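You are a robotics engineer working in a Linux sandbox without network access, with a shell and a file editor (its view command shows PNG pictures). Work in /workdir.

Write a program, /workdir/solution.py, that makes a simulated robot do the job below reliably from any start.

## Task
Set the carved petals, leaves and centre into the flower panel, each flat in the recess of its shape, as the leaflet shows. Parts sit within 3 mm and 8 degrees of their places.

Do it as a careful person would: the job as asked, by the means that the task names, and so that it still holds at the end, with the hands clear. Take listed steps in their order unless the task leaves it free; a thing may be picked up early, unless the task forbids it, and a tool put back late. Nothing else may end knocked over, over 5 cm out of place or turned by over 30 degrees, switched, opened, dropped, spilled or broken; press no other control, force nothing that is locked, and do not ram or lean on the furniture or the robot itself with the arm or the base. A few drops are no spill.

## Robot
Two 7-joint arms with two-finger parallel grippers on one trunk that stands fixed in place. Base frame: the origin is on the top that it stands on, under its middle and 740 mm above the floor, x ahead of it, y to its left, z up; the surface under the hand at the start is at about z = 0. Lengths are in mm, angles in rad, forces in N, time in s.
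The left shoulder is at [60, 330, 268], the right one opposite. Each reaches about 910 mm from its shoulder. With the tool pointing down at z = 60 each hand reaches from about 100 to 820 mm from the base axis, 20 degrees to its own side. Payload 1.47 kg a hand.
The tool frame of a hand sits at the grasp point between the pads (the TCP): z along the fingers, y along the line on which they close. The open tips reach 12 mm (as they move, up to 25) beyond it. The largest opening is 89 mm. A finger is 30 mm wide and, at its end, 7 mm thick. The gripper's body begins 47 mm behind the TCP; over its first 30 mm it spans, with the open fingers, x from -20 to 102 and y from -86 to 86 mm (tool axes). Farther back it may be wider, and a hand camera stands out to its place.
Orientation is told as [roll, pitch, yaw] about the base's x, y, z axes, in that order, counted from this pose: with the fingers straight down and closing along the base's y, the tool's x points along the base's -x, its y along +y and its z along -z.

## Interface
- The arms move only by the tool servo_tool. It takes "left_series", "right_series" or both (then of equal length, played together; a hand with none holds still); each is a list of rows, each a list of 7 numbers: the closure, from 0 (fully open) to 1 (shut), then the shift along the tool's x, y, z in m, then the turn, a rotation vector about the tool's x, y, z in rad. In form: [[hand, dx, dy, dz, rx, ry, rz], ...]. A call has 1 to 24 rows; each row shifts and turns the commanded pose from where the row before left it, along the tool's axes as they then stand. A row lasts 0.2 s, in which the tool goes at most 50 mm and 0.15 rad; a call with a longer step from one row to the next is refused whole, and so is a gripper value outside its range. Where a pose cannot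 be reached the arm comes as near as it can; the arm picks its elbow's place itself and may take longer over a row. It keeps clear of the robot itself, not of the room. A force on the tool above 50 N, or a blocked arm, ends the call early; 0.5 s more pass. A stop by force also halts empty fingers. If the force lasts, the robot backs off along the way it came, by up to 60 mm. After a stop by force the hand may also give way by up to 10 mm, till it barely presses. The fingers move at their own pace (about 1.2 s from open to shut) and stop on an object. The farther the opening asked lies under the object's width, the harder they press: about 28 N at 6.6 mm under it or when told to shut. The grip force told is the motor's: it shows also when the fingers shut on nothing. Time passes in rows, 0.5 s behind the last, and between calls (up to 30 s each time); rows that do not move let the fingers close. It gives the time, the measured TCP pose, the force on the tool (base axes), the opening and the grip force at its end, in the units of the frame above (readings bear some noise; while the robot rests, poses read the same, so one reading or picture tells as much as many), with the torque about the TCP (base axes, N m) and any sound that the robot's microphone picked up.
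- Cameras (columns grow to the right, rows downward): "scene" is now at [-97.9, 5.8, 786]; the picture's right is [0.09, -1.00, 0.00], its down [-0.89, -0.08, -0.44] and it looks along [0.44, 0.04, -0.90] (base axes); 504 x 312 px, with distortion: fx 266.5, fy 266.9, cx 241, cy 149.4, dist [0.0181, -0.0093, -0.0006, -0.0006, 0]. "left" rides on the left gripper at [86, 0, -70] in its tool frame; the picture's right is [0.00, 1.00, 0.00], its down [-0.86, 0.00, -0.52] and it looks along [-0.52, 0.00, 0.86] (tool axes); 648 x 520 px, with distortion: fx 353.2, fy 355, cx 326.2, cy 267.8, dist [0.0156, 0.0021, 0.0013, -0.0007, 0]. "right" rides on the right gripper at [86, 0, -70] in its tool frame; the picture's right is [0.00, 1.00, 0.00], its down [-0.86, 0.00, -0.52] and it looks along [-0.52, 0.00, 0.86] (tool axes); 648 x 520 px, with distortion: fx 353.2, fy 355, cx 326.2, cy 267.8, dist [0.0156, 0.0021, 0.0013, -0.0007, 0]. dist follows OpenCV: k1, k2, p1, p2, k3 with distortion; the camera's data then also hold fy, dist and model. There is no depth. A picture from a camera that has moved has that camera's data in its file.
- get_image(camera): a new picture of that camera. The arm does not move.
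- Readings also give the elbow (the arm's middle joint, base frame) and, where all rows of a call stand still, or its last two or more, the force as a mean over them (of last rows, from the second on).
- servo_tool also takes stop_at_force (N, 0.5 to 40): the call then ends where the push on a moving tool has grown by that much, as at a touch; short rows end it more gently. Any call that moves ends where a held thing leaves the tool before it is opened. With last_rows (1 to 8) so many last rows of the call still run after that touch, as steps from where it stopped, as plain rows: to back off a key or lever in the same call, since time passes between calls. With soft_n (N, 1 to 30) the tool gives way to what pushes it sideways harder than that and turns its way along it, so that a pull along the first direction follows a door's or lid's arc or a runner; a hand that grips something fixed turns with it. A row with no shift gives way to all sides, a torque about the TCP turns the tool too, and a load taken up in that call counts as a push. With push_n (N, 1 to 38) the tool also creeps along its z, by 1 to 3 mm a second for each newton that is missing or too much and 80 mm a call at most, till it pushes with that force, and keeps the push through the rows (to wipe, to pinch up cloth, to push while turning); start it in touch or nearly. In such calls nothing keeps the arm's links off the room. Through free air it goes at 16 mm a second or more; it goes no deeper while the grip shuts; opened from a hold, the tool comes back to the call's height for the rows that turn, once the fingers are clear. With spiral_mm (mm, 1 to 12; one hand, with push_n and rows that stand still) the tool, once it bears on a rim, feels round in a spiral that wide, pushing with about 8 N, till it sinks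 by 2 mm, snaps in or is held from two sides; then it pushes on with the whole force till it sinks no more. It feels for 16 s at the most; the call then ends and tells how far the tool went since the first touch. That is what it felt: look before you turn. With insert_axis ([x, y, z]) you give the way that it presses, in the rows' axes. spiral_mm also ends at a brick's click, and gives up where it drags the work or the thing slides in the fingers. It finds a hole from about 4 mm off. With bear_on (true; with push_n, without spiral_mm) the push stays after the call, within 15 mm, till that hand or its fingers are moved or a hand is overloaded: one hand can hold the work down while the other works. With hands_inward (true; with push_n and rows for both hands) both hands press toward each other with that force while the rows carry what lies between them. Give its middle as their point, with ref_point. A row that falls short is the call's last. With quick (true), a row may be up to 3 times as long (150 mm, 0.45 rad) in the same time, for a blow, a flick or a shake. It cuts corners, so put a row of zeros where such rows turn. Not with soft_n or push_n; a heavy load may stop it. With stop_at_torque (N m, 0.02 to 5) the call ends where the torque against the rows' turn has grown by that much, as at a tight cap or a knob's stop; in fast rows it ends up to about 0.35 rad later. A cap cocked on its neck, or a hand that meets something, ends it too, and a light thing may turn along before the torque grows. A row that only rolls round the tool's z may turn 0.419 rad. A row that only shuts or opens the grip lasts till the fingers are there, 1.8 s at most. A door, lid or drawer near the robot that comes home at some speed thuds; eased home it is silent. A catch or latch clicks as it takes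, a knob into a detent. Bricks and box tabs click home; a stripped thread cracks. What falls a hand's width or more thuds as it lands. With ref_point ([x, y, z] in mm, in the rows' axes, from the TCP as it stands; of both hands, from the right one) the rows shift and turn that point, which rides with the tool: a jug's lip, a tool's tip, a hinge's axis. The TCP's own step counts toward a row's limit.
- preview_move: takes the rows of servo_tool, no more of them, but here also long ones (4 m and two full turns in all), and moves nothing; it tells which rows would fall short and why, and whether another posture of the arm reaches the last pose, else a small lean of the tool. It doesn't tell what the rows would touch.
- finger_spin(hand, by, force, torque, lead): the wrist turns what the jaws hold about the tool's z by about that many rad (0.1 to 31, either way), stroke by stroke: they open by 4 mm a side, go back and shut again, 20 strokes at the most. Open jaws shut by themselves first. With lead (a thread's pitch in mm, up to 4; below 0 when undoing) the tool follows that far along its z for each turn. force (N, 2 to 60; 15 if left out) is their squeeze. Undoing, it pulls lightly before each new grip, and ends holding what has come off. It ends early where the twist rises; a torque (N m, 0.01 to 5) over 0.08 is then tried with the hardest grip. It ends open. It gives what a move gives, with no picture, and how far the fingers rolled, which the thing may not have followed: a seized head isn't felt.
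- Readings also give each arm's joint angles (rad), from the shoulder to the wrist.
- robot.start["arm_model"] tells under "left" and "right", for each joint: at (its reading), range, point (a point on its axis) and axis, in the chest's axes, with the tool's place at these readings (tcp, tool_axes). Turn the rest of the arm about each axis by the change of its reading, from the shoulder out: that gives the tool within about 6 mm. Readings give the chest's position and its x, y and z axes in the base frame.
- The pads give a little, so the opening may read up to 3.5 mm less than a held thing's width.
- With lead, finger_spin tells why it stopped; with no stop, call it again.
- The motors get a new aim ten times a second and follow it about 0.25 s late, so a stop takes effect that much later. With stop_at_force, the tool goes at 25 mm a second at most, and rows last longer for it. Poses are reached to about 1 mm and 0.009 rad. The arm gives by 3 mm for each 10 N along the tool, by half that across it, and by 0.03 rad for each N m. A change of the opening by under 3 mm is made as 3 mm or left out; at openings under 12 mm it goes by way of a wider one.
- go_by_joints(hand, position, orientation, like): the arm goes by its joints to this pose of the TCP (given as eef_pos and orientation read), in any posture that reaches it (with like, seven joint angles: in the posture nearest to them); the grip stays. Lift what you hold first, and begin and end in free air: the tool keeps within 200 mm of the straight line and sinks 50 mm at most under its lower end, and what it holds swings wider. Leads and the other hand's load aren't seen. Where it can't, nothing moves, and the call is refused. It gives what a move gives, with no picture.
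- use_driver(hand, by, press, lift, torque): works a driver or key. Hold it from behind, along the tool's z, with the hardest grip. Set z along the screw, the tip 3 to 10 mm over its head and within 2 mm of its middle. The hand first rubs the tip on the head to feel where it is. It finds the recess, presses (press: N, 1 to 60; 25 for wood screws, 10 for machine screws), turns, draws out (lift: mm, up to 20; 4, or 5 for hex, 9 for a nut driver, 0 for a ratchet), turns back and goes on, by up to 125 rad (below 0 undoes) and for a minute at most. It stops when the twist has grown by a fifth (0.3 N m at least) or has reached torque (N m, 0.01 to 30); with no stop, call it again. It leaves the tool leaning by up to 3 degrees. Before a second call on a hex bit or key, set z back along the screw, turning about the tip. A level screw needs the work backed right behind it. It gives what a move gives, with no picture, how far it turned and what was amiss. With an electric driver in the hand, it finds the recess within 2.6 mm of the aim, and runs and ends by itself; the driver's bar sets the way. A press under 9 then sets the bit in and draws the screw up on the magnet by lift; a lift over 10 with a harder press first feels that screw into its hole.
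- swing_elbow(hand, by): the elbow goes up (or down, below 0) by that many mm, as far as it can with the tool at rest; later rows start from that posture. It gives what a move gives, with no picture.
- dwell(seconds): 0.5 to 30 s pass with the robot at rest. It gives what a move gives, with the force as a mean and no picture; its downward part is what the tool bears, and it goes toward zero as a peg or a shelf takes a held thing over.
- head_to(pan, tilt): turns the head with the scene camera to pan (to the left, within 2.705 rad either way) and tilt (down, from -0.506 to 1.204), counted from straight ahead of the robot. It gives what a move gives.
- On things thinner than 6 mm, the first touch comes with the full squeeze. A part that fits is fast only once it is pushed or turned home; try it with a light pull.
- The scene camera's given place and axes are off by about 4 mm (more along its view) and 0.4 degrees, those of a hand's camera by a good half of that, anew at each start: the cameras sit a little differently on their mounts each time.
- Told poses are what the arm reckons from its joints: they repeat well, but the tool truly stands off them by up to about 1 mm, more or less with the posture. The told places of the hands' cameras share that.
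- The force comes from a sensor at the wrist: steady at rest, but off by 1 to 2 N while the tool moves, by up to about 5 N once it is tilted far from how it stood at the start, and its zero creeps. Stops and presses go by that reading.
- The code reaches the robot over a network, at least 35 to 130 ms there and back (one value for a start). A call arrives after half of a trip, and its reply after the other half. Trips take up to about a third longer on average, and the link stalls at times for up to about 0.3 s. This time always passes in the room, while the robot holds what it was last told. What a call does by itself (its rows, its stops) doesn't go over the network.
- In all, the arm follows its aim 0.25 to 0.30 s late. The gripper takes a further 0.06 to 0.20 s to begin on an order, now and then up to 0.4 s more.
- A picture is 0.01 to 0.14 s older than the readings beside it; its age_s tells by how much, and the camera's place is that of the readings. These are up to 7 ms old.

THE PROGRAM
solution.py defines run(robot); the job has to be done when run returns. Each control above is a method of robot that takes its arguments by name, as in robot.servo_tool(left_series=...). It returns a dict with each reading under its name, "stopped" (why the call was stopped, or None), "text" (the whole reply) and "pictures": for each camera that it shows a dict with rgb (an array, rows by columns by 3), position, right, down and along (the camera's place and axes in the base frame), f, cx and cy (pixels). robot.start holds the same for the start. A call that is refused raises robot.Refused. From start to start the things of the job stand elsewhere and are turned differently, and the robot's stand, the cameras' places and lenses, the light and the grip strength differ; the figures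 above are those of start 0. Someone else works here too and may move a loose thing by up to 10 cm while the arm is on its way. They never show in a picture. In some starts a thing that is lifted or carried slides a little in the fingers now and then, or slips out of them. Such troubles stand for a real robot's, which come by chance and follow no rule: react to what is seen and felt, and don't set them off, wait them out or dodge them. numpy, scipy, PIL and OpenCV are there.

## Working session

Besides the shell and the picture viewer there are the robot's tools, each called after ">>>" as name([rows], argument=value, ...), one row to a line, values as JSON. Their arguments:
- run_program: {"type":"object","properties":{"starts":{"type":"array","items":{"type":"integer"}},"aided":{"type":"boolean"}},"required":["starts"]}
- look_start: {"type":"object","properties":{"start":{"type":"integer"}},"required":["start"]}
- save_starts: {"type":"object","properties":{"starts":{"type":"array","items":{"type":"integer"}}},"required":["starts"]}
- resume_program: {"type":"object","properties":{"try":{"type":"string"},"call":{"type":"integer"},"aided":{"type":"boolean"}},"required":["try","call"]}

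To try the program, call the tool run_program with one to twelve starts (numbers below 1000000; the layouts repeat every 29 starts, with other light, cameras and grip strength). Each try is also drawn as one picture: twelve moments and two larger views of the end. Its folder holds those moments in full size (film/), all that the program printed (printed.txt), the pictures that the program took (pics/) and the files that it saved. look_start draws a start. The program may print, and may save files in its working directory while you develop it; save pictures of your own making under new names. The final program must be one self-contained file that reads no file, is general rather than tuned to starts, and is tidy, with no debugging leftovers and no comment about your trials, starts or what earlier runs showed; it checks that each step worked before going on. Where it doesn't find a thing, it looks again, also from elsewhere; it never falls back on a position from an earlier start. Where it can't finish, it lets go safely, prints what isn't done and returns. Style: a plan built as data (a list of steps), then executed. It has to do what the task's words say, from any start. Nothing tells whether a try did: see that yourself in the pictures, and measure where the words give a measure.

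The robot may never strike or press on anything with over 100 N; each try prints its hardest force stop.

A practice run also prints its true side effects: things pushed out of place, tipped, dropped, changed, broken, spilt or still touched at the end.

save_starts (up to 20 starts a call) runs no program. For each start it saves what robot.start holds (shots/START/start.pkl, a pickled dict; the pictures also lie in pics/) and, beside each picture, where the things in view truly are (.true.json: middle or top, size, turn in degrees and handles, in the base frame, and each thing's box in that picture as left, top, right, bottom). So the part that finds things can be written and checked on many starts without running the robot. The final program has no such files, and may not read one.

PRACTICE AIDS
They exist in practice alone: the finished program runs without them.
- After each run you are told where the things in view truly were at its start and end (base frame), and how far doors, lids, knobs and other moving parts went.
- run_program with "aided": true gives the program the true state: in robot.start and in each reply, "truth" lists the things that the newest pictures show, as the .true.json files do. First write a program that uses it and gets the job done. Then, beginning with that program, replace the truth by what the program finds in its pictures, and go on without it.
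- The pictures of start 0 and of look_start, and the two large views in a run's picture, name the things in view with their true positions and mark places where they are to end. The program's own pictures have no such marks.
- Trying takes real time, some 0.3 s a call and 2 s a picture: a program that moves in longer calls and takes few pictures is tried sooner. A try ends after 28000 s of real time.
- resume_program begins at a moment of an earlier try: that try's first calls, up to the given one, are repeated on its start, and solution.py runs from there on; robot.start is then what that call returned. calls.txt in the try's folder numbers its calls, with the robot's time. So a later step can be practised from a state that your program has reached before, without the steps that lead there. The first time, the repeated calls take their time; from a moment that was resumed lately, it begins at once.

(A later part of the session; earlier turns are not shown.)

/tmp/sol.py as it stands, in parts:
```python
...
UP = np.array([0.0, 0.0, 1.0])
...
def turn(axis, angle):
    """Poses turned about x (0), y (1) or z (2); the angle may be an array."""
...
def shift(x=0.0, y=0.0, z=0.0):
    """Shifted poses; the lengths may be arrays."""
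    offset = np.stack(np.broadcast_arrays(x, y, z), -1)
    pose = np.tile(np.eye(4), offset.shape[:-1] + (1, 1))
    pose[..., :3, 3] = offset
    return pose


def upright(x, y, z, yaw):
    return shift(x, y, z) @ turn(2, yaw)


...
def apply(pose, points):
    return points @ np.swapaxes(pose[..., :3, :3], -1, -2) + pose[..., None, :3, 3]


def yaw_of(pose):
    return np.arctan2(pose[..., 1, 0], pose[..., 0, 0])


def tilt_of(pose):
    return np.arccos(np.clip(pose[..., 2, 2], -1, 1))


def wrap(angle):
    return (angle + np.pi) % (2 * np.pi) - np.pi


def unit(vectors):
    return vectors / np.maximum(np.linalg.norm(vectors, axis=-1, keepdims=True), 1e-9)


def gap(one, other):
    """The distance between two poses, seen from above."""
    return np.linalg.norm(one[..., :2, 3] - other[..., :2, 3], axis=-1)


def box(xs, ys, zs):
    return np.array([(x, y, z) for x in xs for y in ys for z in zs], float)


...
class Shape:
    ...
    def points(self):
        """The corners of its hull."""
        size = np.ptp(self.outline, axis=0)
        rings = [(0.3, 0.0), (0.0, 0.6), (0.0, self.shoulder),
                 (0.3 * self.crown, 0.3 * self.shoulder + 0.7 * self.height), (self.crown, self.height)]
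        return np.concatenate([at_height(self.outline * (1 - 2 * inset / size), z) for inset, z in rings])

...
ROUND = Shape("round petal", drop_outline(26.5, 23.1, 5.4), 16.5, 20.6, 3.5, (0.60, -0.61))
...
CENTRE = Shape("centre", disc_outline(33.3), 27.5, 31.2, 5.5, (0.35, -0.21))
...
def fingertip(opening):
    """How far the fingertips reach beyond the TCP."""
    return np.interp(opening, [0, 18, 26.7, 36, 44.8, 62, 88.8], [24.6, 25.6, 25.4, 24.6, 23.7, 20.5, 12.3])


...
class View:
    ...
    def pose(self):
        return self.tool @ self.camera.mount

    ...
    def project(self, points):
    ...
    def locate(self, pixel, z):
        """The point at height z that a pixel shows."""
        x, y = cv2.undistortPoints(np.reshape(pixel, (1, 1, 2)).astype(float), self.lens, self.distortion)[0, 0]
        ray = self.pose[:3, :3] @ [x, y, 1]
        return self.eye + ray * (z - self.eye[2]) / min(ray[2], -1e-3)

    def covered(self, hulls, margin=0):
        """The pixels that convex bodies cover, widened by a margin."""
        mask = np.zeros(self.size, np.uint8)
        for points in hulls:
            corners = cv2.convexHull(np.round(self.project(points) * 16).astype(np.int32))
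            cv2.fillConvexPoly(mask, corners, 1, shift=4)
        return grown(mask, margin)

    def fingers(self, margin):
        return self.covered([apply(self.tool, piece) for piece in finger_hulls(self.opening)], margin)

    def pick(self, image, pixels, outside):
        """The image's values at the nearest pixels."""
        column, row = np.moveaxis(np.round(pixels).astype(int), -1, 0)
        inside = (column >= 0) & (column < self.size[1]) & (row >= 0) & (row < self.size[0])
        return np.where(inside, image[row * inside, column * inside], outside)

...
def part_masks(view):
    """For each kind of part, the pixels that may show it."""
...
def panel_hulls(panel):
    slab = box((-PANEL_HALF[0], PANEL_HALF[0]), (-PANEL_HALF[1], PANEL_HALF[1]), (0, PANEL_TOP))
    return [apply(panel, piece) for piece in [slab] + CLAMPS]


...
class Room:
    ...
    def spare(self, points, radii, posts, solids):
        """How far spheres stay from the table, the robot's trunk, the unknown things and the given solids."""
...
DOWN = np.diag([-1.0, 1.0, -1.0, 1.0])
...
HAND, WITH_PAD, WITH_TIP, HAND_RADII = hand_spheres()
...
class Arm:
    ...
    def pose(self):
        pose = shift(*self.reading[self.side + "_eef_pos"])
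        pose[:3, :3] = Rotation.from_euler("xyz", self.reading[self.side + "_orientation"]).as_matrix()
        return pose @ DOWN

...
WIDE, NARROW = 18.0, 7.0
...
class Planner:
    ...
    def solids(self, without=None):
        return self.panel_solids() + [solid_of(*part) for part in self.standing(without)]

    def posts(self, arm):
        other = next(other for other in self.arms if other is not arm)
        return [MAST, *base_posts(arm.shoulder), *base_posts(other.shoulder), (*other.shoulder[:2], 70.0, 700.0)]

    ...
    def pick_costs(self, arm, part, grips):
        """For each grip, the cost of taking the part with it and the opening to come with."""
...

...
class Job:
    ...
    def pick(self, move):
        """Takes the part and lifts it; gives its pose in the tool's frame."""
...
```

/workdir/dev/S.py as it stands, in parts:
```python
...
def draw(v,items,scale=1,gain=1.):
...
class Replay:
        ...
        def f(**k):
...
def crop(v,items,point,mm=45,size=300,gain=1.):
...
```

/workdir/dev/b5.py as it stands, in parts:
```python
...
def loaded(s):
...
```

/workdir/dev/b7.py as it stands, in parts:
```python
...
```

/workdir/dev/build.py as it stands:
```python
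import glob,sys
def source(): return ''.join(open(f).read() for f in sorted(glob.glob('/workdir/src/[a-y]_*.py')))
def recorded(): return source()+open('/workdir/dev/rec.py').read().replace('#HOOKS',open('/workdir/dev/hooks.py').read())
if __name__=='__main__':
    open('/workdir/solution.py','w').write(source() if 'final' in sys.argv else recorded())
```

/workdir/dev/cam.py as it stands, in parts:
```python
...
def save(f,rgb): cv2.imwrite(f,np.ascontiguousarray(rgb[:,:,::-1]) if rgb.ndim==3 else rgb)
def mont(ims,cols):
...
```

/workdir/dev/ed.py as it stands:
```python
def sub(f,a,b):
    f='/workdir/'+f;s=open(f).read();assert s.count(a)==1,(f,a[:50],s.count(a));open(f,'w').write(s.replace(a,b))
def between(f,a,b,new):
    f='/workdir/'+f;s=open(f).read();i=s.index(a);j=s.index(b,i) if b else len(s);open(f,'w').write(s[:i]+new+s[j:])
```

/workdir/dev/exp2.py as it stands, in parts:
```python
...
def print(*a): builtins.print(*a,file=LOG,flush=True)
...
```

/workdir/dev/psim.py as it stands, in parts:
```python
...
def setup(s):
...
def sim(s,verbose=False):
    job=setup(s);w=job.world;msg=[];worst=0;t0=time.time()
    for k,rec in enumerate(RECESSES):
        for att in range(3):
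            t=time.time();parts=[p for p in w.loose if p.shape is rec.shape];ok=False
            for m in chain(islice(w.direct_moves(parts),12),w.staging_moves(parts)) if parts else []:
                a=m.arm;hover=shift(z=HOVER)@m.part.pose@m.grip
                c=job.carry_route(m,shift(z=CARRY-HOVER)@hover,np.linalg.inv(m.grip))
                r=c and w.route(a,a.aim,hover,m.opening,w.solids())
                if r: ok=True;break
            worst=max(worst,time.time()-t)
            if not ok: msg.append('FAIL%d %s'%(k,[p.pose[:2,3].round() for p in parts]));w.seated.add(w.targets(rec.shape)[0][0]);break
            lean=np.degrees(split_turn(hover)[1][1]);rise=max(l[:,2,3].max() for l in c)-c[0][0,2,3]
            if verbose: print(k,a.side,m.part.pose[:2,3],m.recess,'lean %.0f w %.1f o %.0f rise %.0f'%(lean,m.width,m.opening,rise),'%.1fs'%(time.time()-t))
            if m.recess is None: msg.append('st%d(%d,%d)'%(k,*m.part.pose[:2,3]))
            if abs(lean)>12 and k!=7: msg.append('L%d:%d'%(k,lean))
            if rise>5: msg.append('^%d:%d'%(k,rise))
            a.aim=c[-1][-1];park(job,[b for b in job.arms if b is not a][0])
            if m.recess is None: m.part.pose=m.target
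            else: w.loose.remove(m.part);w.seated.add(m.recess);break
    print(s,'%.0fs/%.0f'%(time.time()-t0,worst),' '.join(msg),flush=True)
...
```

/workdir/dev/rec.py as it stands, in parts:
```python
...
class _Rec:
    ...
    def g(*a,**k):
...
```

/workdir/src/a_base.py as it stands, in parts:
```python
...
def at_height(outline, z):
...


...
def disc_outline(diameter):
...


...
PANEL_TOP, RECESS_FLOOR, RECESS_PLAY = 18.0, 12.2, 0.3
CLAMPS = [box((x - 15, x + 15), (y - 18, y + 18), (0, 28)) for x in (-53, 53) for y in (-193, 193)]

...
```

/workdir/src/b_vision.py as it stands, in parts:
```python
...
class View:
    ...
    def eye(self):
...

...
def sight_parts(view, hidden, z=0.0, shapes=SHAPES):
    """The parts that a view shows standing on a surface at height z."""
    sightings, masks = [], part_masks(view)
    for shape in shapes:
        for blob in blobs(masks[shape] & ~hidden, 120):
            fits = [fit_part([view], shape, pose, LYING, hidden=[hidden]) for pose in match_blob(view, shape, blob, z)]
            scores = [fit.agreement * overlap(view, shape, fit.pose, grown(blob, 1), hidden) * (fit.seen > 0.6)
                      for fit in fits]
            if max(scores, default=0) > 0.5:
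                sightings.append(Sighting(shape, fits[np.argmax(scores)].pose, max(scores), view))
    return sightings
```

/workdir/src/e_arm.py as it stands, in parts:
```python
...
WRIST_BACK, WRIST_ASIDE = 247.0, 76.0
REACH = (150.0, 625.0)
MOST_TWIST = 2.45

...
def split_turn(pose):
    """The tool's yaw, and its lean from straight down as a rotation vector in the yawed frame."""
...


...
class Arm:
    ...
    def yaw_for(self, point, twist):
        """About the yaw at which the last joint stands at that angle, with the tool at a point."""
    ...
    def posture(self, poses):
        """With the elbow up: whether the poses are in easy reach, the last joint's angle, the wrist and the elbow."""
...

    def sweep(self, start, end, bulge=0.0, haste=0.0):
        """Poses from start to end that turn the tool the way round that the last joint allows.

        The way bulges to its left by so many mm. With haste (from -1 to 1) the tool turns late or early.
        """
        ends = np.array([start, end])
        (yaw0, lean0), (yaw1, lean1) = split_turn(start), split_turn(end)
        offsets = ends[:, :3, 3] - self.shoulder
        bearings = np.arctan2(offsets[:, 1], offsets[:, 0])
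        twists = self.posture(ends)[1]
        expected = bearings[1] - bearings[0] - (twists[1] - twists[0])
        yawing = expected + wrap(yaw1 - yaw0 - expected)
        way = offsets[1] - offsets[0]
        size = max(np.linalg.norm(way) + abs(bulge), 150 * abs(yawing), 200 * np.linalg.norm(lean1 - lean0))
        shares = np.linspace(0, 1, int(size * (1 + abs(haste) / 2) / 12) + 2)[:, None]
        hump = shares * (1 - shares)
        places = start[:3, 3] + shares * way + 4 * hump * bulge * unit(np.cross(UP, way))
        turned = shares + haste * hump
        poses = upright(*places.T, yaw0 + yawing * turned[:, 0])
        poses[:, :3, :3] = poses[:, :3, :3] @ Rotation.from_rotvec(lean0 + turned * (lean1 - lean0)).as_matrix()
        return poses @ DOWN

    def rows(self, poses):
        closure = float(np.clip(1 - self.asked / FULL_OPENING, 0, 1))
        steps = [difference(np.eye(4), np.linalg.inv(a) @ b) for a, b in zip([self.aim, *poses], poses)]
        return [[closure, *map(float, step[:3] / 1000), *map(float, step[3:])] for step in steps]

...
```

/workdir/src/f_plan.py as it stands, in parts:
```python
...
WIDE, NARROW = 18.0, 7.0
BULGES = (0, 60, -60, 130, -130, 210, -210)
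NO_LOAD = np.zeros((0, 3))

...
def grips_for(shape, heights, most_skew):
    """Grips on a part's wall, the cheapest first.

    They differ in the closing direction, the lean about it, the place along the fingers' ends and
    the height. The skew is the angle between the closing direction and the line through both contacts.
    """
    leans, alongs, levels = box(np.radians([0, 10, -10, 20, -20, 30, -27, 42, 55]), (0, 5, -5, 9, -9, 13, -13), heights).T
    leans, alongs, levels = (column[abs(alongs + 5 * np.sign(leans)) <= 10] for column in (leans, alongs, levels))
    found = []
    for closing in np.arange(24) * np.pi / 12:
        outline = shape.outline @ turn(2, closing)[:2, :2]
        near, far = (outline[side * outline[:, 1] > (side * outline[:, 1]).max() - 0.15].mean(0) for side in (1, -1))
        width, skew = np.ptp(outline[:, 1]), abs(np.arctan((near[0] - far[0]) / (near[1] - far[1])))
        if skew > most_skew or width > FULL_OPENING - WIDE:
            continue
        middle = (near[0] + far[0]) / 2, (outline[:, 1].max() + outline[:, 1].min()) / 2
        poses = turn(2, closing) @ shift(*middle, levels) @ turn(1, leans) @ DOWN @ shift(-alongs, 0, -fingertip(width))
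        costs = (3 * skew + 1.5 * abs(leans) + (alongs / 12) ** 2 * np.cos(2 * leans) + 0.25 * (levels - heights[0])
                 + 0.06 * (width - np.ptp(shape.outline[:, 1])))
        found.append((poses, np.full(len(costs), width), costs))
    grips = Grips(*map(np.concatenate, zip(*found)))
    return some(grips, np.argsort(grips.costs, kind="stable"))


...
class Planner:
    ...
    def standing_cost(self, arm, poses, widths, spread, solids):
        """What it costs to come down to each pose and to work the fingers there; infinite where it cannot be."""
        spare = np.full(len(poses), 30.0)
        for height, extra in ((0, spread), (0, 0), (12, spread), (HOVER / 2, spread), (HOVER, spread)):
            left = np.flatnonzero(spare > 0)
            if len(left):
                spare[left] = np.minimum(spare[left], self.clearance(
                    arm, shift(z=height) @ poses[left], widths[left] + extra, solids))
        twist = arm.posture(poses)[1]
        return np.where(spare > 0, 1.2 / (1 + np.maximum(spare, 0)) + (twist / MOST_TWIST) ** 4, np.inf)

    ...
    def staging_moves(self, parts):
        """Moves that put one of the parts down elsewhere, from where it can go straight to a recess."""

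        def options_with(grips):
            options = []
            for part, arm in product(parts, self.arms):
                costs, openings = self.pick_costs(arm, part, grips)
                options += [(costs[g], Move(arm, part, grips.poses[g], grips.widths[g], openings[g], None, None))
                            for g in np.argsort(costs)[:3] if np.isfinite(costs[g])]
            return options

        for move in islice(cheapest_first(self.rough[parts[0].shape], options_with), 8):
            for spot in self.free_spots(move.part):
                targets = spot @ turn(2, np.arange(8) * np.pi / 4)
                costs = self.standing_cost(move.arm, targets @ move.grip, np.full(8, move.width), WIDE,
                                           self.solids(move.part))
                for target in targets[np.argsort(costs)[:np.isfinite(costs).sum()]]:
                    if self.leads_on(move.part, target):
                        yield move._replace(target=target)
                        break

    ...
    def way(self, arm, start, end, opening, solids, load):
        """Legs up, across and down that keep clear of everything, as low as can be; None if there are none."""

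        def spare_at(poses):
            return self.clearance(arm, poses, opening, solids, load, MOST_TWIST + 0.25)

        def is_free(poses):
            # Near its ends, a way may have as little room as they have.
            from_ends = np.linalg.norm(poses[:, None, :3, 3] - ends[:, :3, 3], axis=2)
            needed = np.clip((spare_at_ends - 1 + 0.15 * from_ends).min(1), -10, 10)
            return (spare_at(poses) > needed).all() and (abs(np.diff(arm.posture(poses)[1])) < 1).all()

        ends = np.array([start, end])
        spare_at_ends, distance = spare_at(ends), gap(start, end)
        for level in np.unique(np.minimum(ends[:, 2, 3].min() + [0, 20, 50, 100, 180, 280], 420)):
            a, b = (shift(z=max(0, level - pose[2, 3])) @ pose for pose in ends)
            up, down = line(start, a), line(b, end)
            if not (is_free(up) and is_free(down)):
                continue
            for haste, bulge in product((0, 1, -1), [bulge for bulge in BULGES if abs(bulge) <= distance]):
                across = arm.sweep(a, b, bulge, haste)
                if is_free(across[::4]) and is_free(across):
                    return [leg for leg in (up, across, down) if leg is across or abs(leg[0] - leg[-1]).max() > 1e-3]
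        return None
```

View /workdir/dev/o.png

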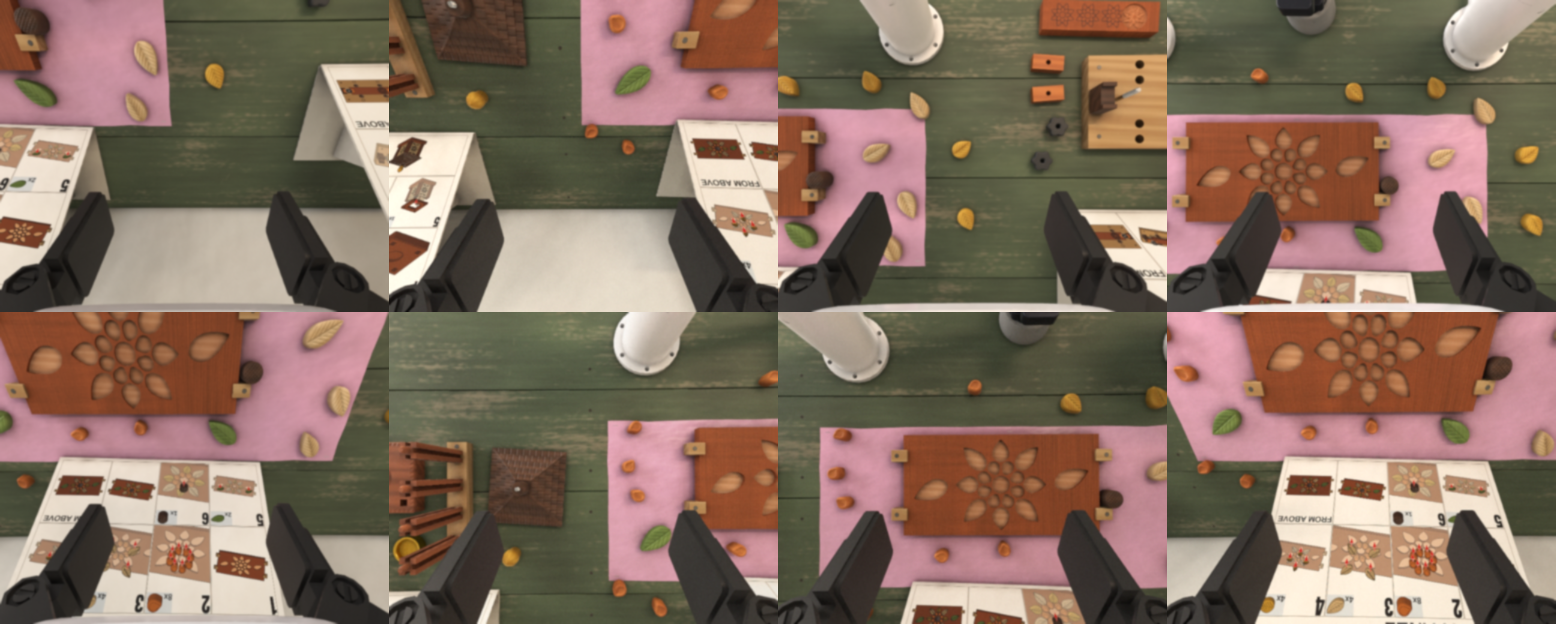

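```bash
cd /workdir/dev && export OMP_NUM_THREADS=1 OPENBLAS_NUM_THREADS=1; cat > t2.py <<'E'
from S import *
from scipy.spatial import cKDTree
shape=ROUND
# dense true surfaces of neighbours
def dense(shape):
    R=shape.points.reshape(5,-1,3);R=np.concatenate([np.linspace(R[i],R[i+1],n,endpoint=False) for i,n in enumerate((1,30,6,6))]+[R[-1:]])
    R=np.concatenate([np.linspace(R,np.roll(R,1,1),6,endpoint=False).reshape(-1,3)]+[R[-1]*[k,k,1] for k in(.2,.4,.6,.8)]);return R
D=np.concatenate([apply(turn(2,k*np.pi/4)@shift(33.4),dense(ROUND)) for k in range(1,8)])
def clear(T,o):
    P=apply(np.linalg.inv(T),D);tip=fingertip(o);P[:,1]=abs(P[:,1]);best=99
    for lo,hi in(((-15,o/2,tip-18),(15,o/2+7,tip)),((-15,o/2,tip-42),(15,o/2+13,tip-18))):
        q=np.maximum(np.array(lo)-P,P-np.array(hi));best=min(best,(np.linalg.norm(np.maximum(q,0),axis=1)+np.minimum(q.max(1),0)).min())
    return best
for lean in (15,20,27,35,42):
  out=[]
  for phi in (0,7.5,15,19,22.5,26,30):
    best=(-9,)
    closing=np.radians(90+phi);ol=shape.outline@turn(2,closing)[:2,:2]
    near,far=(ol[s*ol[:,1]>(s*ol[:,1]).max()-.15].mean(0) for s in(1,-1));w=np.ptp(ol[:,1]);mid=(near[0]+far[0])/2,(ol[:,1].max()+ol[:,1].min())/2
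    for sg in(1,-1):
      for al in (9,11,13):
        h=9.5
        T=shift(33.4)@turn(2,closing)@shift(*mid,h)@turn(1,sg*np.radians(lean))@DOWN@shift(sg*al,0,-fingertip(w))
        best=max(best,(min(clear(T,w),clear(T,w+5)),al,sg))
    out.append('%g:%.1f(%d,%d)'%(phi,*best))
  print(lean,*out)
E
python t2.py
```

```text
15 0:-3.5(13,1) 7.5:-3.5(13,1) 15:-2.2(9,-1) 19:-1.2(13,-1) 22.5:-0.0(13,-1) 26:-1.3(13,-1) 30:-2.5(9,-1)
20 0:-3.5(13,-1) 7.5:-3.3(9,-1) 15:-1.7(9,-1) 19:-0.7(13,-1) 22.5:0.2(13,-1) 26:-0.7(13,-1) 30:-2.0(13,-1)
27 0:-2.6(13,1) 7.5:-1.7(13,-1) 15:-0.5(13,-1) 19:0.1(13,-1) 22.5:0.2(13,-1) 26:-0.6(13,-1) 30:-1.4(13,-1)
35 0:-0.3(13,1) 7.5:0.6(13,-1) 15:0.1(13,-1) 19:-0.5(13,-1) 22.5:-1.5(13,-1) 26:-2.0(13,-1) 30:-2.4(13,-1)
42 0:1.5(13,-1) 7.5:0.6(13,1) 15:-1.0(13,1) 19:-1.3(13,1) 22.5:-1.9(13,1) 26:-2.3(11,1) 30:-2.6(13,1)
```

```bash
cd /workdir/dev && export OMP_NUM_THREADS=1 OPENBLAS_NUM_THREADS=1; python - <<'E'
from ed import *
between('src/e_arm.py','    def sweep(','    def rows(','''    def sweep(self, start, end, bulge=0.0, haste=0.0, erect=False):
        """Poses from start to end that turn the tool the way round that the last joint allows.

        The way bulges to its left by so many mm. With haste (from -1 to 1) the tool turns late or
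        early. If erect, it points straight down on the middle of the way.
        """
        (yaw0, lean0), (yaw1, lean1) = split_turn(start), split_turn(end)
        twists = self.posture(np.array([start, end]))[1]
        rough0, rough1 = self.yaw_for(start[:3, 3], twists[0]), self.yaw_for(end[:3, 3], twists[1])
        yawing = rough1 + wrap(yaw1 - rough1) - rough0 - wrap(yaw0 - rough0)
        leaning = np.linalg.norm([lean0, lean1]) * 2.5 if erect else np.linalg.norm(lean1 - lean0)
        way = end[:3, 3] - start[:3, 3]
        size = max(np.linalg.norm(way) + abs(bulge), 150 * abs(yawing), 200 * leaning)
        shares = np.linspace(0, 1, int(size * (1 + abs(haste) / 2) / 12) + 2)[:, None]
        hump = 4 * shares * (1 - shares)
        places = start[:3, 3] + shares * way + hump * bulge * unit(np.cross(UP, way))
        turned = shares + haste * hump / 4
        leans = (lean0 + turned * (lean1 - lean0)) * (1 - erect * hump)
        poses = upright(*places.T, yaw0 + yawing * turned[:, 0])
        poses[:, :3, :3] = poses[:, :3, :3] @ Rotation.from_rotvec(leans).as_matrix()
        return poses @ DOWN

''')
sub('src/e_arm.py','MOST_TWIST = 2.45','EASY_TWIST, MOST_TWIST = 2.4, 2.85')
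sub('src/f_plan.py','(twist / MOST_TWIST) ** 4','(twist / EASY_TWIST) ** 4')
sub('src/f_plan.py','MOST_TWIST + 0.25','MOST_TWIST + 0.1')
sub('src/f_plan.py','''            for haste, bulge in product((0, 1, -1), [bulge for bulge in BULGES if abs(bulge) <= distance]):
                across = arm.sweep(a, b, bulge, haste)
''','''            for haste, erect, bulge in product((0, 1, -1), stances, bulges):
                across = arm.sweep(a, b, bulge, haste, erect)
''')
sub('src/f_plan.py','''        spare_at_ends, distance = spare_at(ends), gap(start, end)
''','''        spare_at_ends = spare_at(ends)
        bulges = [bulge for bulge in BULGES if abs(bulge) <= gap(start, end)]
        stances = (False, True) if tilt_of(ends @ DOWN).max() > 0.3 else (False,)
''')
sub('src/f_plan.py','''                targets = spot @ turn(2, np.arange(8) * np.pi / 4)
                costs = self.standing_cost(move.arm, targets @ move.grip, np.full(8, move.width), WIDE,
''','''                targets = spot @ turn(2, np.arange(12) * np.pi / 6)
                costs = self.standing_cost(move.arm, targets @ move.grip, np.full(12, move.width), WIDE,
''')
sub('dev/psim.py',"            if rise>5:","            tw=[abs(a.posture(T[None])[1][0]) for T in(hover,c[-1][-1])]\n            if max(tw)>2.45: msg.append('T%d:%.1f/%.1f'%(k,*tw))\n            if rise>25:")
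sub('dev/psim.py',"abs(lean)>12","abs(lean)>30")
E
(python psim.py $(seq 0 2 28) > /tmp/p1.txt &  python psim.py $(seq 1 2 27) > /tmp/p2.txt; wait); cat /tmp/p1.txt /tmp/p2.txt
```

```text
0 17s/5 ^1:50 ^3:100 st7(83,-183) T7:2.5/2.3 ^8:100 ^9:180 L10:55 T10:2.6/2.6 st11(231,449) ^12:100 ^13:100
2 10s/2 ^1:70 st7(198,-89) st15(108,214)
4 9s/1 st7(250,-231) T7:2.5/2.3 st11(439,-12) T17:2.6/0.1
6 11s/2 st7(178,-336) T7:1.2/2.6 T7:1.5/2.6 ^9:71
8 12s/1 T5:0.0/2.6 st7(87,-237) T7:1.7/2.6
10 8s/1 st7(183,-372) T7:1.7/2.6 ^9:100 ^12:100
12 7s/1 st7(483,-152) T7:2.6/2.6 FAIL11 [array([145., 396.])]
14 7s/1 st7(504,-167)
16 7s/1 T3:2.6/0.5 st5(236,-427) st6(434,-170) st7(164,-456)
18 8s/1 st7(489,-137) T7:2.5/2.3 L15:54 T15:2.4/2.8 L17:54 T17:1.8/2.6
20 9s/1 st7(488,-227) T7:2.3/2.6 st10(41,151) L10:55 T10:2.6/2.7 st11(163,389) L11:55 T11:2.0/2.8 st15(82,29)
22 9s/1 st6(185,-342) st7(87,-204) T7:2.4/2.6 st11(582,213) st15(209,105)
24 11s/2 ^3:220 st7(486,-231) T7:2.6/2.6 T10:2.8/1.5 st11(143,209)
26 10s/1 T7:2.4/2.5 ^7:65 st10(125,175) L10:42 st11(241,168) T14:2.7/0.4 T15:2.7/1.3
28 7s/1 
1 6s/1 FAIL7 [array([  91., -405.])]
3 8s/1 st17(456,111) FAIL18 []
5 11s/1 st7(212,-410) T7:2.5/2.2 L11:42 T11:2.7/2.5 ^11:67 T17:2.6/0.1
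7 12s/1 T7:2.6/2.2 st15(214,59) T17:2.5/1.7
9 9s/1 st7(165,-272) ^7:50 st11(548,100) st15(144,254) st17(485,-347) L17:55 T17:1.8/2.7 ^17:50
11 11s/1 ^0:100 ^1:100 ^2:100 FAIL7 [array([  65., -441.])] L10:42 T10:2.6/2.1 st11(105,167)
13 8s/1 
15 9s/1 ^3:70 L5:42 T5:2.7/2.5 ^5:100 st6(499,-70) st7(183,-444) T7:2.6/2.1
17 11s/1 st7(470,-153) T7:2.5/2.3 st11(334,58) st15(131,224)
19 8s/1 st5(209,-393) T5:2.8/1.7 st7(126,-260) T7:2.7/2.2 st11(174,275) T17:2.5/1.7
21 12s/1 st7(273,-390) st11(626,259) ^11:77
23 7s/1 ^0:100 T5:2.7/1.3 st7(169,-405) T7:2.5/2.3 st11(148,238)
25 13s/1 T5:2.7/2.3 st6(165,-286) st7(162,-90) T10:2.5/0.2 st11(103,150) st15(43,207) L15:54 T15:2.4/2.6 FAIL17 [array([ 148., -399.])]
27 8s/1 st7(286,-336) T7:2.7/2.2
```

```bash
cd /workdir/dev && export OMP_NUM_THREADS=1 OPENBLAS_NUM_THREADS=1; cat > t2.py <<'E'
from psim import *
for s,xy in((12,(145,396)),(1,(91,-405)),(11,(65,-441)),(25,(148,-399))):
  job=setup(s);w=job.world;p=min(w.loose,key=lambda p:np.linalg.norm(p.pose[:2,3]-xy));g=w.rough[p.shape];print(s,p.shape.name,np.degrees(yaw_of(p.pose)).round())
  for a in job.arms:
    T=p.pose@g.poses;e,tw,wr,el=a.posture(T);ok=e&(abs(tw)<MOST_TWIST)
    o=(g.widths+NARROW)[:,None,None];hand=apply(T,HAND+o/2*WITH_PAD+fingertip(o)*WITH_TIP);fore=wr[:,None]+(el-wr)[:,None]*np.linspace(0,1,6)[:,None]
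    sp=w.room.spare(np.concatenate([hand,fore],1),np.r_[HAND_RADII,[62]*6],w.posts(a),w.solids(p))
    c,op=w.pick_costs(a,p,g)
    print('  ',a.side,'easy',e.sum(),'tw',ok.sum(),'hand',(sp[:,:-6].min(1)>0).sum(),'all',(ok&(sp.min(1)>0)).sum(),'final',np.isfinite(c).sum())
    if a.shoulder[1]*xy[1]>0:
      for i in np.argsort(-np.where(e,sp.min(1),-99))[:60:15]:
        y,l=split_turn(T[i]);j=sp[i].argmin();print('      lean %d tw %.2f span %d spare %.1f'%(np.degrees(l[1]),tw[i],np.linalg.norm(wr[i]-a.shoulder),sp[i].min()),HAND[j] if j<len(HAND) else j-len(HAND),np.concatenate([hand,fore],1)[i,j].round())
E
python t2.py
```

```text
12 long petal -162.0
   left easy 397 tw 43 hand 184 all 0 final 0
      lean 42 tw -3.13 span 228 spare 6.1 [-15.   0.   0.] [142. 415.   7.]
      lean 55 tw 3.12 span 280 spare 2.7 [-15.   0.   0.] [133. 411.   4.]
      lean 55 tw 3.12 span 283 spare -0.6 [-15.   0.   0.] [134. 412.   0.]
      lean 42 tw -3.09 span 230 spare -2.3 [-15.   0.   0.] [152. 418.  -1.]
   right easy 543 tw 505 hand 144 all 0 final 0
1 round petal -101.0
   left easy 491 tw 467 hand 4 all 0 final 0
   right easy 272 tw 0 hand 28 all 0 final 0
      lean 55 tw -3.14 span 259 spare 5.6 [15. -0.  0.] [  73. -399.   31.]
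      lean 55 tw -3.10 span 255 spare -1.6 [-15.   0.   0.] [ 104. -418.   -1.]
      lean 55 tw -3.12 span 262 spare -4.6 [-15.   0.   0.] [ 107. -414.   -4.]
      lean 42 tw -3.14 span 212 spare -6.8 [102.   0. -52.] [  85. -388.  134.]
11 round petal 134.0
   left easy 306 tw 286 hand 241 all 0 final 0
   right easy 378 tw 52 hand 289 all 0 final 0
      lean 42 tw -3.13 span 229 spare 9.3 [102.   0. -52.] [  64. -409.  146.]
      lean 54 tw 3.09 span 275 spare 6.1 [-15.   0.   0.] [  77. -434.    7.]
      lean 42 tw 3.11 span 229 spare 4.1 [-15.   0.   0.] [  80. -443.    5.]
      lean 55 tw -3.05 span 244 spare 2.8 [102. -45. -52.] [  43. -401.  144.]
25 leaf 166.0
   left easy 518 tw 478 hand 89 all 0 final 0
   right easy 411 tw 51 hand 119 all 0 final 0
      lean 55 tw 3.05 span 253 spare 5.7 [-15.   0.   0.] [ 143. -377.    7.]
      lean 55 tw 3.06 span 258 spare -0.8 [-15.   0.   0.] [ 148. -376.    0.]
      lean 54 tw -3.06 span 221 spare -3.3 [-15.   0.   0.] [ 176. -424.   -2.]
      lean 54 tw -3.06 span 224 spare -4.4 [-15.   0.   0.] [ 175. -427.   -3.]
```

```bash
cd /workdir/dev && export OMP_NUM_THREADS=1 OPENBLAS_NUM_THREADS=1; python - <<'E'
from ed import *
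sub('src/f_plan.py','''    leans, alongs, levels = box(np.radians([0, 10, -10, 20, -20, 30, -27, 42, 55]), (0, 5, -5, 9, -9, 13, -13), heights).T
''','''    leans, alongs, levels = box(np.radians(LEANS), (0, 5, -5, 9, -9, 13, -13), heights).T
''')
sub('src/f_plan.py','NO_LOAD = np','# In degrees; above 0 the camera rises, below 0 it sinks toward the table.\nLEANS = (0, 10, -10, 20, -20, 30, -28, -35, 43, 55)\nNO_LOAD = np')
sub('src/e_arm.py','REACH = (150.0','REACH = (140.0')
E
(python psim.py 12 1 20 24 > /tmp/p1.txt &  python psim.py 11 25 18 26 > /tmp/p2.txt; wait); cat /tmp/p1.txt /tmp/p2.txt; cat > t3.py <<'E'
from b5 import *
V,q=loaded(3);ims=[]
for i in (2,3,4,6,7):
    v=V[i];hid=v.fingers(8)|v.covered(panel_hulls(q),2);m=part_masks(v)[CENTRE]
    pt=v.locate(np.array([720,310.]),0) if 0 else None
    im=draw(v,[]);im2=im.copy();im2[hid]=im2[hid]//2;im2[m&~hid]=(0,255,255)
    u=v.project(apply(q,np.array([[10,203.,15]])))[0];ims+=[cv2.resize(cv2.getRectSubPix(x,(110,110),tuple(u)),None,fx=2.5,fy=2.5) for x in(im,im2)]
save('o.png',mont(ims[::2]+ims[1::2],5))
E
python t3.py
```

```text
12 11s/2 st7(483,-152) T7:2.6/2.6 FAIL11 [array([145., 396.])]
1 7s/1 FAIL7 [array([  91., -405.])]
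20 12s/4 st7(488,-227) T7:2.4/2.6 st10(41,151) L10:-34 st11(163,389) L11:-35 st15(82,29)
24 11s/2 ^3:220 L5:-35 st7(486,-231) T7:2.6/2.6 T10:2.8/1.5 L11:-35 L18:-35
11 9s/1 ^0:100 ^1:100 ^2:100 st7(64,-440) ^7:71 L10:-35 L11:43 T11:2.6/2.4 ^11:67
25 12s/1 st6(165,-286) st7(162,-90) T10:2.5/0.2 L11:43 T11:2.7/2.3 ^11:99 st15(43,207) L15:54 T15:2.4/2.6 FAIL17 [array([ 148., -399.])]
18 11s/1 st7(489,-137) L10:-35 L15:54 T15:2.4/2.8 L17:54 T17:1.8/2.6
26 10s/1 T7:2.4/2.6 ^7:65 L10:-34 st11(241,168) T14:2.7/0.4 T15:2.7/1.3
```

View /workdir/dev/o.png

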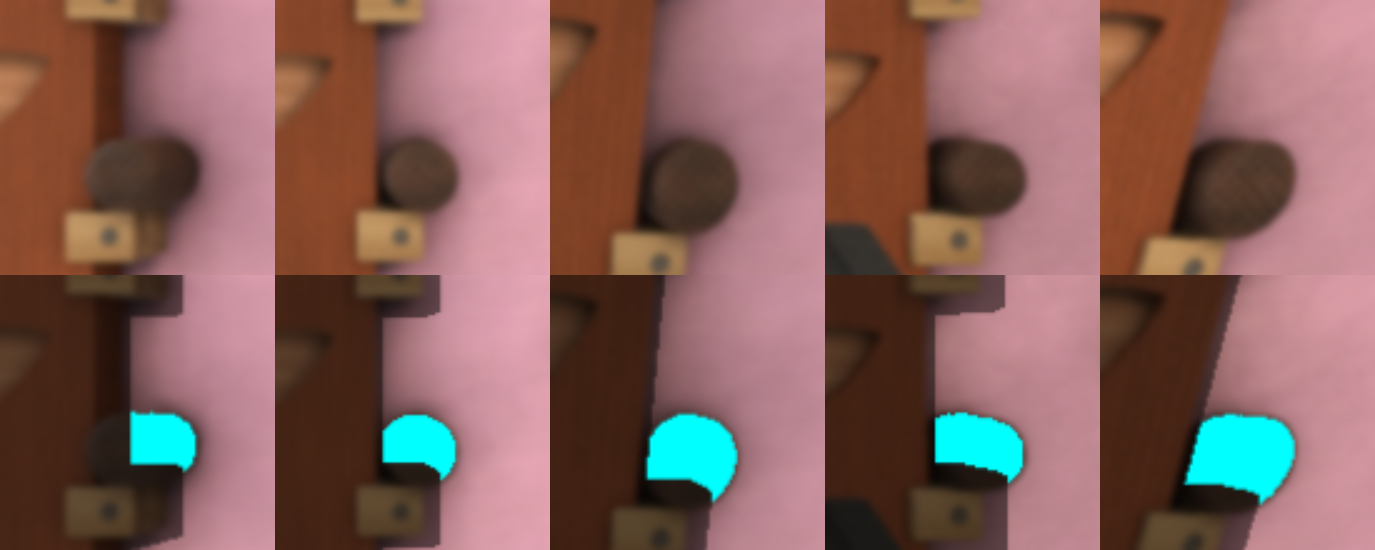

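```bash
cd /workdir/dev && export OMP_NUM_THREADS=1 OPENBLAS_NUM_THREADS=1; python t2.py | grep -v "^      " ; cat > t3.py <<'E'
from b5 import *
ims=[]
CL=[box((x-11,x+11),(y-15,y+15),(18,27)) for x in(-54,54) for y in(-190,190)]
for s in (3,11):
  V,q=loaded(s)
  for c in CL[::3]:
    m=apply(q,c).mean(0);vs=[v for v in V if not v.pick(v.fingers(25),v.project(m),True)]
    for v in sorted(vs,key=lambda v:np.linalg.norm(v.eye-m))[:5]:
        class X: points=c
        ims.append(crop(v,[(X,q)],m,32,220,1.3))
save('o.png',mont(ims,5))
E
python t3.py
```

```text
12 long petal -162.0
   left easy 567 tw 175 hand 223 all 0 final 0
   right easy 602 tw 564 hand 179 all 0 final 0
1 round petal -101.0
   left easy 541 tw 517 hand 7 all 0 final 0
   right easy 428 tw 106 hand 33 all 0 final 0
11 round petal 134.0
   left easy 349 tw 329 hand 309 all 0 final 0
   right easy 532 tw 190 hand 359 all 1 final 1
25 leaf 166.0
   left easy 575 tw 535 hand 103 all 0 final 0
   right easy 583 tw 184 hand 136 all 0 final 0
```

View /workdir/dev/o.png

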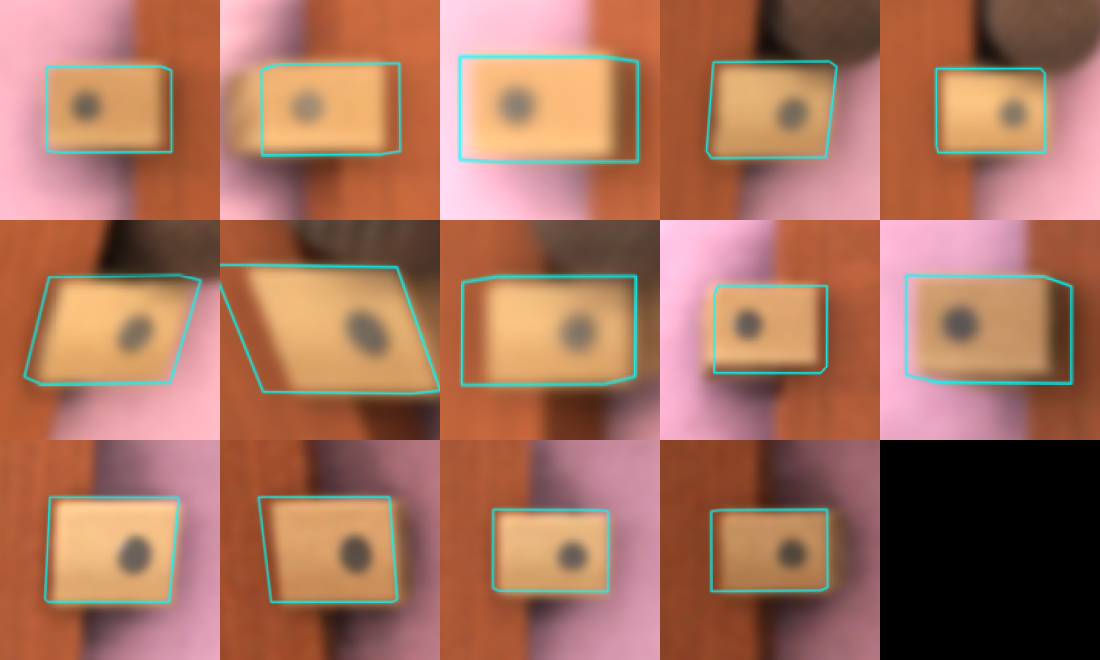

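```bash
cd /workdir/dev && export OMP_NUM_THREADS=1 OPENBLAS_NUM_THREADS=1; python - <<'E'
from ed import *
sub('src/a_base.py','CLAMPS = [box((x - 15, x + 15), (y - 18, y + 18), (0, 28)) for x in (-53, 53) for y in (-193, 193)]','CLAMPS = [box((x - 11.5, x + 11.5), (y - 14.5, y + 14.5), (0, 28)) for x in (-54, 54) for y in (-191, 191)]')
sub('src/b_vision.py','(fit.seen > 0.6)','(fit.seen > 0.5)')
sub('dev/t2.py','np.where(e,sp.min(1),-99))[:60:15]','np.where(ok,sp.min(1),-99))[:6:2]')
E
python t2.py; python - <<'E'
from b5 import *
ims=[]
for s,xy in((12,(145,396)),(1,(91,-405)),(11,(65,-441)),(25,(148,-399))):
    V,q=loaded(s);m=np.array([*xy,10.]);vs=[v for v in V if not v.pick(v.fingers(25),v.project(m),True)]
    v=min(vs,key=lambda v:np.linalg.norm(v.eye[:2]-m[:2]));sh=np.array([60,np.sign(xy[1])*330,0])
    class A: points=at_height(disc_outline(128),10)+sh
    class B: points=np.r_[at_height(disc_outline(100),14),at_height(disc_outline(100),150)]+sh
    ims.append(crop(v,[(A,np.eye(4)),(B,np.eye(4))],m,170,330))
save('o.png',mont(ims,4))
E
```

```text
12 long petal -162.0
   left easy 567 tw 175 hand 223 all 0 final 0
      lean -35 tw 0.01 span 206 spare -1.2 [15.  0.  0.] [172. 387.  -0.]
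      lean -35 tw 0.01 span 202 spare -1.8 2 [162. 401. 391.]
      lean -35 tw 0.01 span 202 spare -3.6 2 [161. 400. 392.]
   right easy 602 tw 564 hand 179 all 0 final 0
1 round petal -101.0
   left easy 541 tw 517 hand 7 all 0 final 0
   right easy 428 tw 106 hand 33 all 0 final 0
      lean -35 tw 0.01 span 167 spare -4.0 2 [  88. -405.  396.]
      lean -35 tw 0.01 span 167 spare -5.5 2 [  88. -406.  394.]
      lean -35 tw 0.01 span 173 spare -5.8 2 [  91. -414.  394.]
11 round petal 134.0
   left easy 349 tw 329 hand 309 all 0 final 0
   right easy 532 tw 190 hand 359 all 1 final 1
      lean -35 tw 0.01 span 207 spare 0.1 2 [  61. -456.  393.]
      lean -35 tw 0.01 span 211 spare -0.6 [15.  0.  0.] [  48. -459.    0.]
      lean -35 tw 0.01 span 206 spare -0.8 [15.  0.  0.] [  48. -455.    0.]
25 leaf 166.0
   left easy 575 tw 535 hand 103 all 0 final 0
   right easy 583 tw 184 hand 136 all 0 final 0
      lean -35 tw -0.08 span 206 spare -1.3 [15.  0.  0.] [ 162. -424.   -0.]
      lean -35 tw -0.09 span 202 spare -3.3 2 [ 171. -382.  392.]
      lean -28 tw -0.12 span 167 spare -4.1 1 [ 169. -384.  342.]
```

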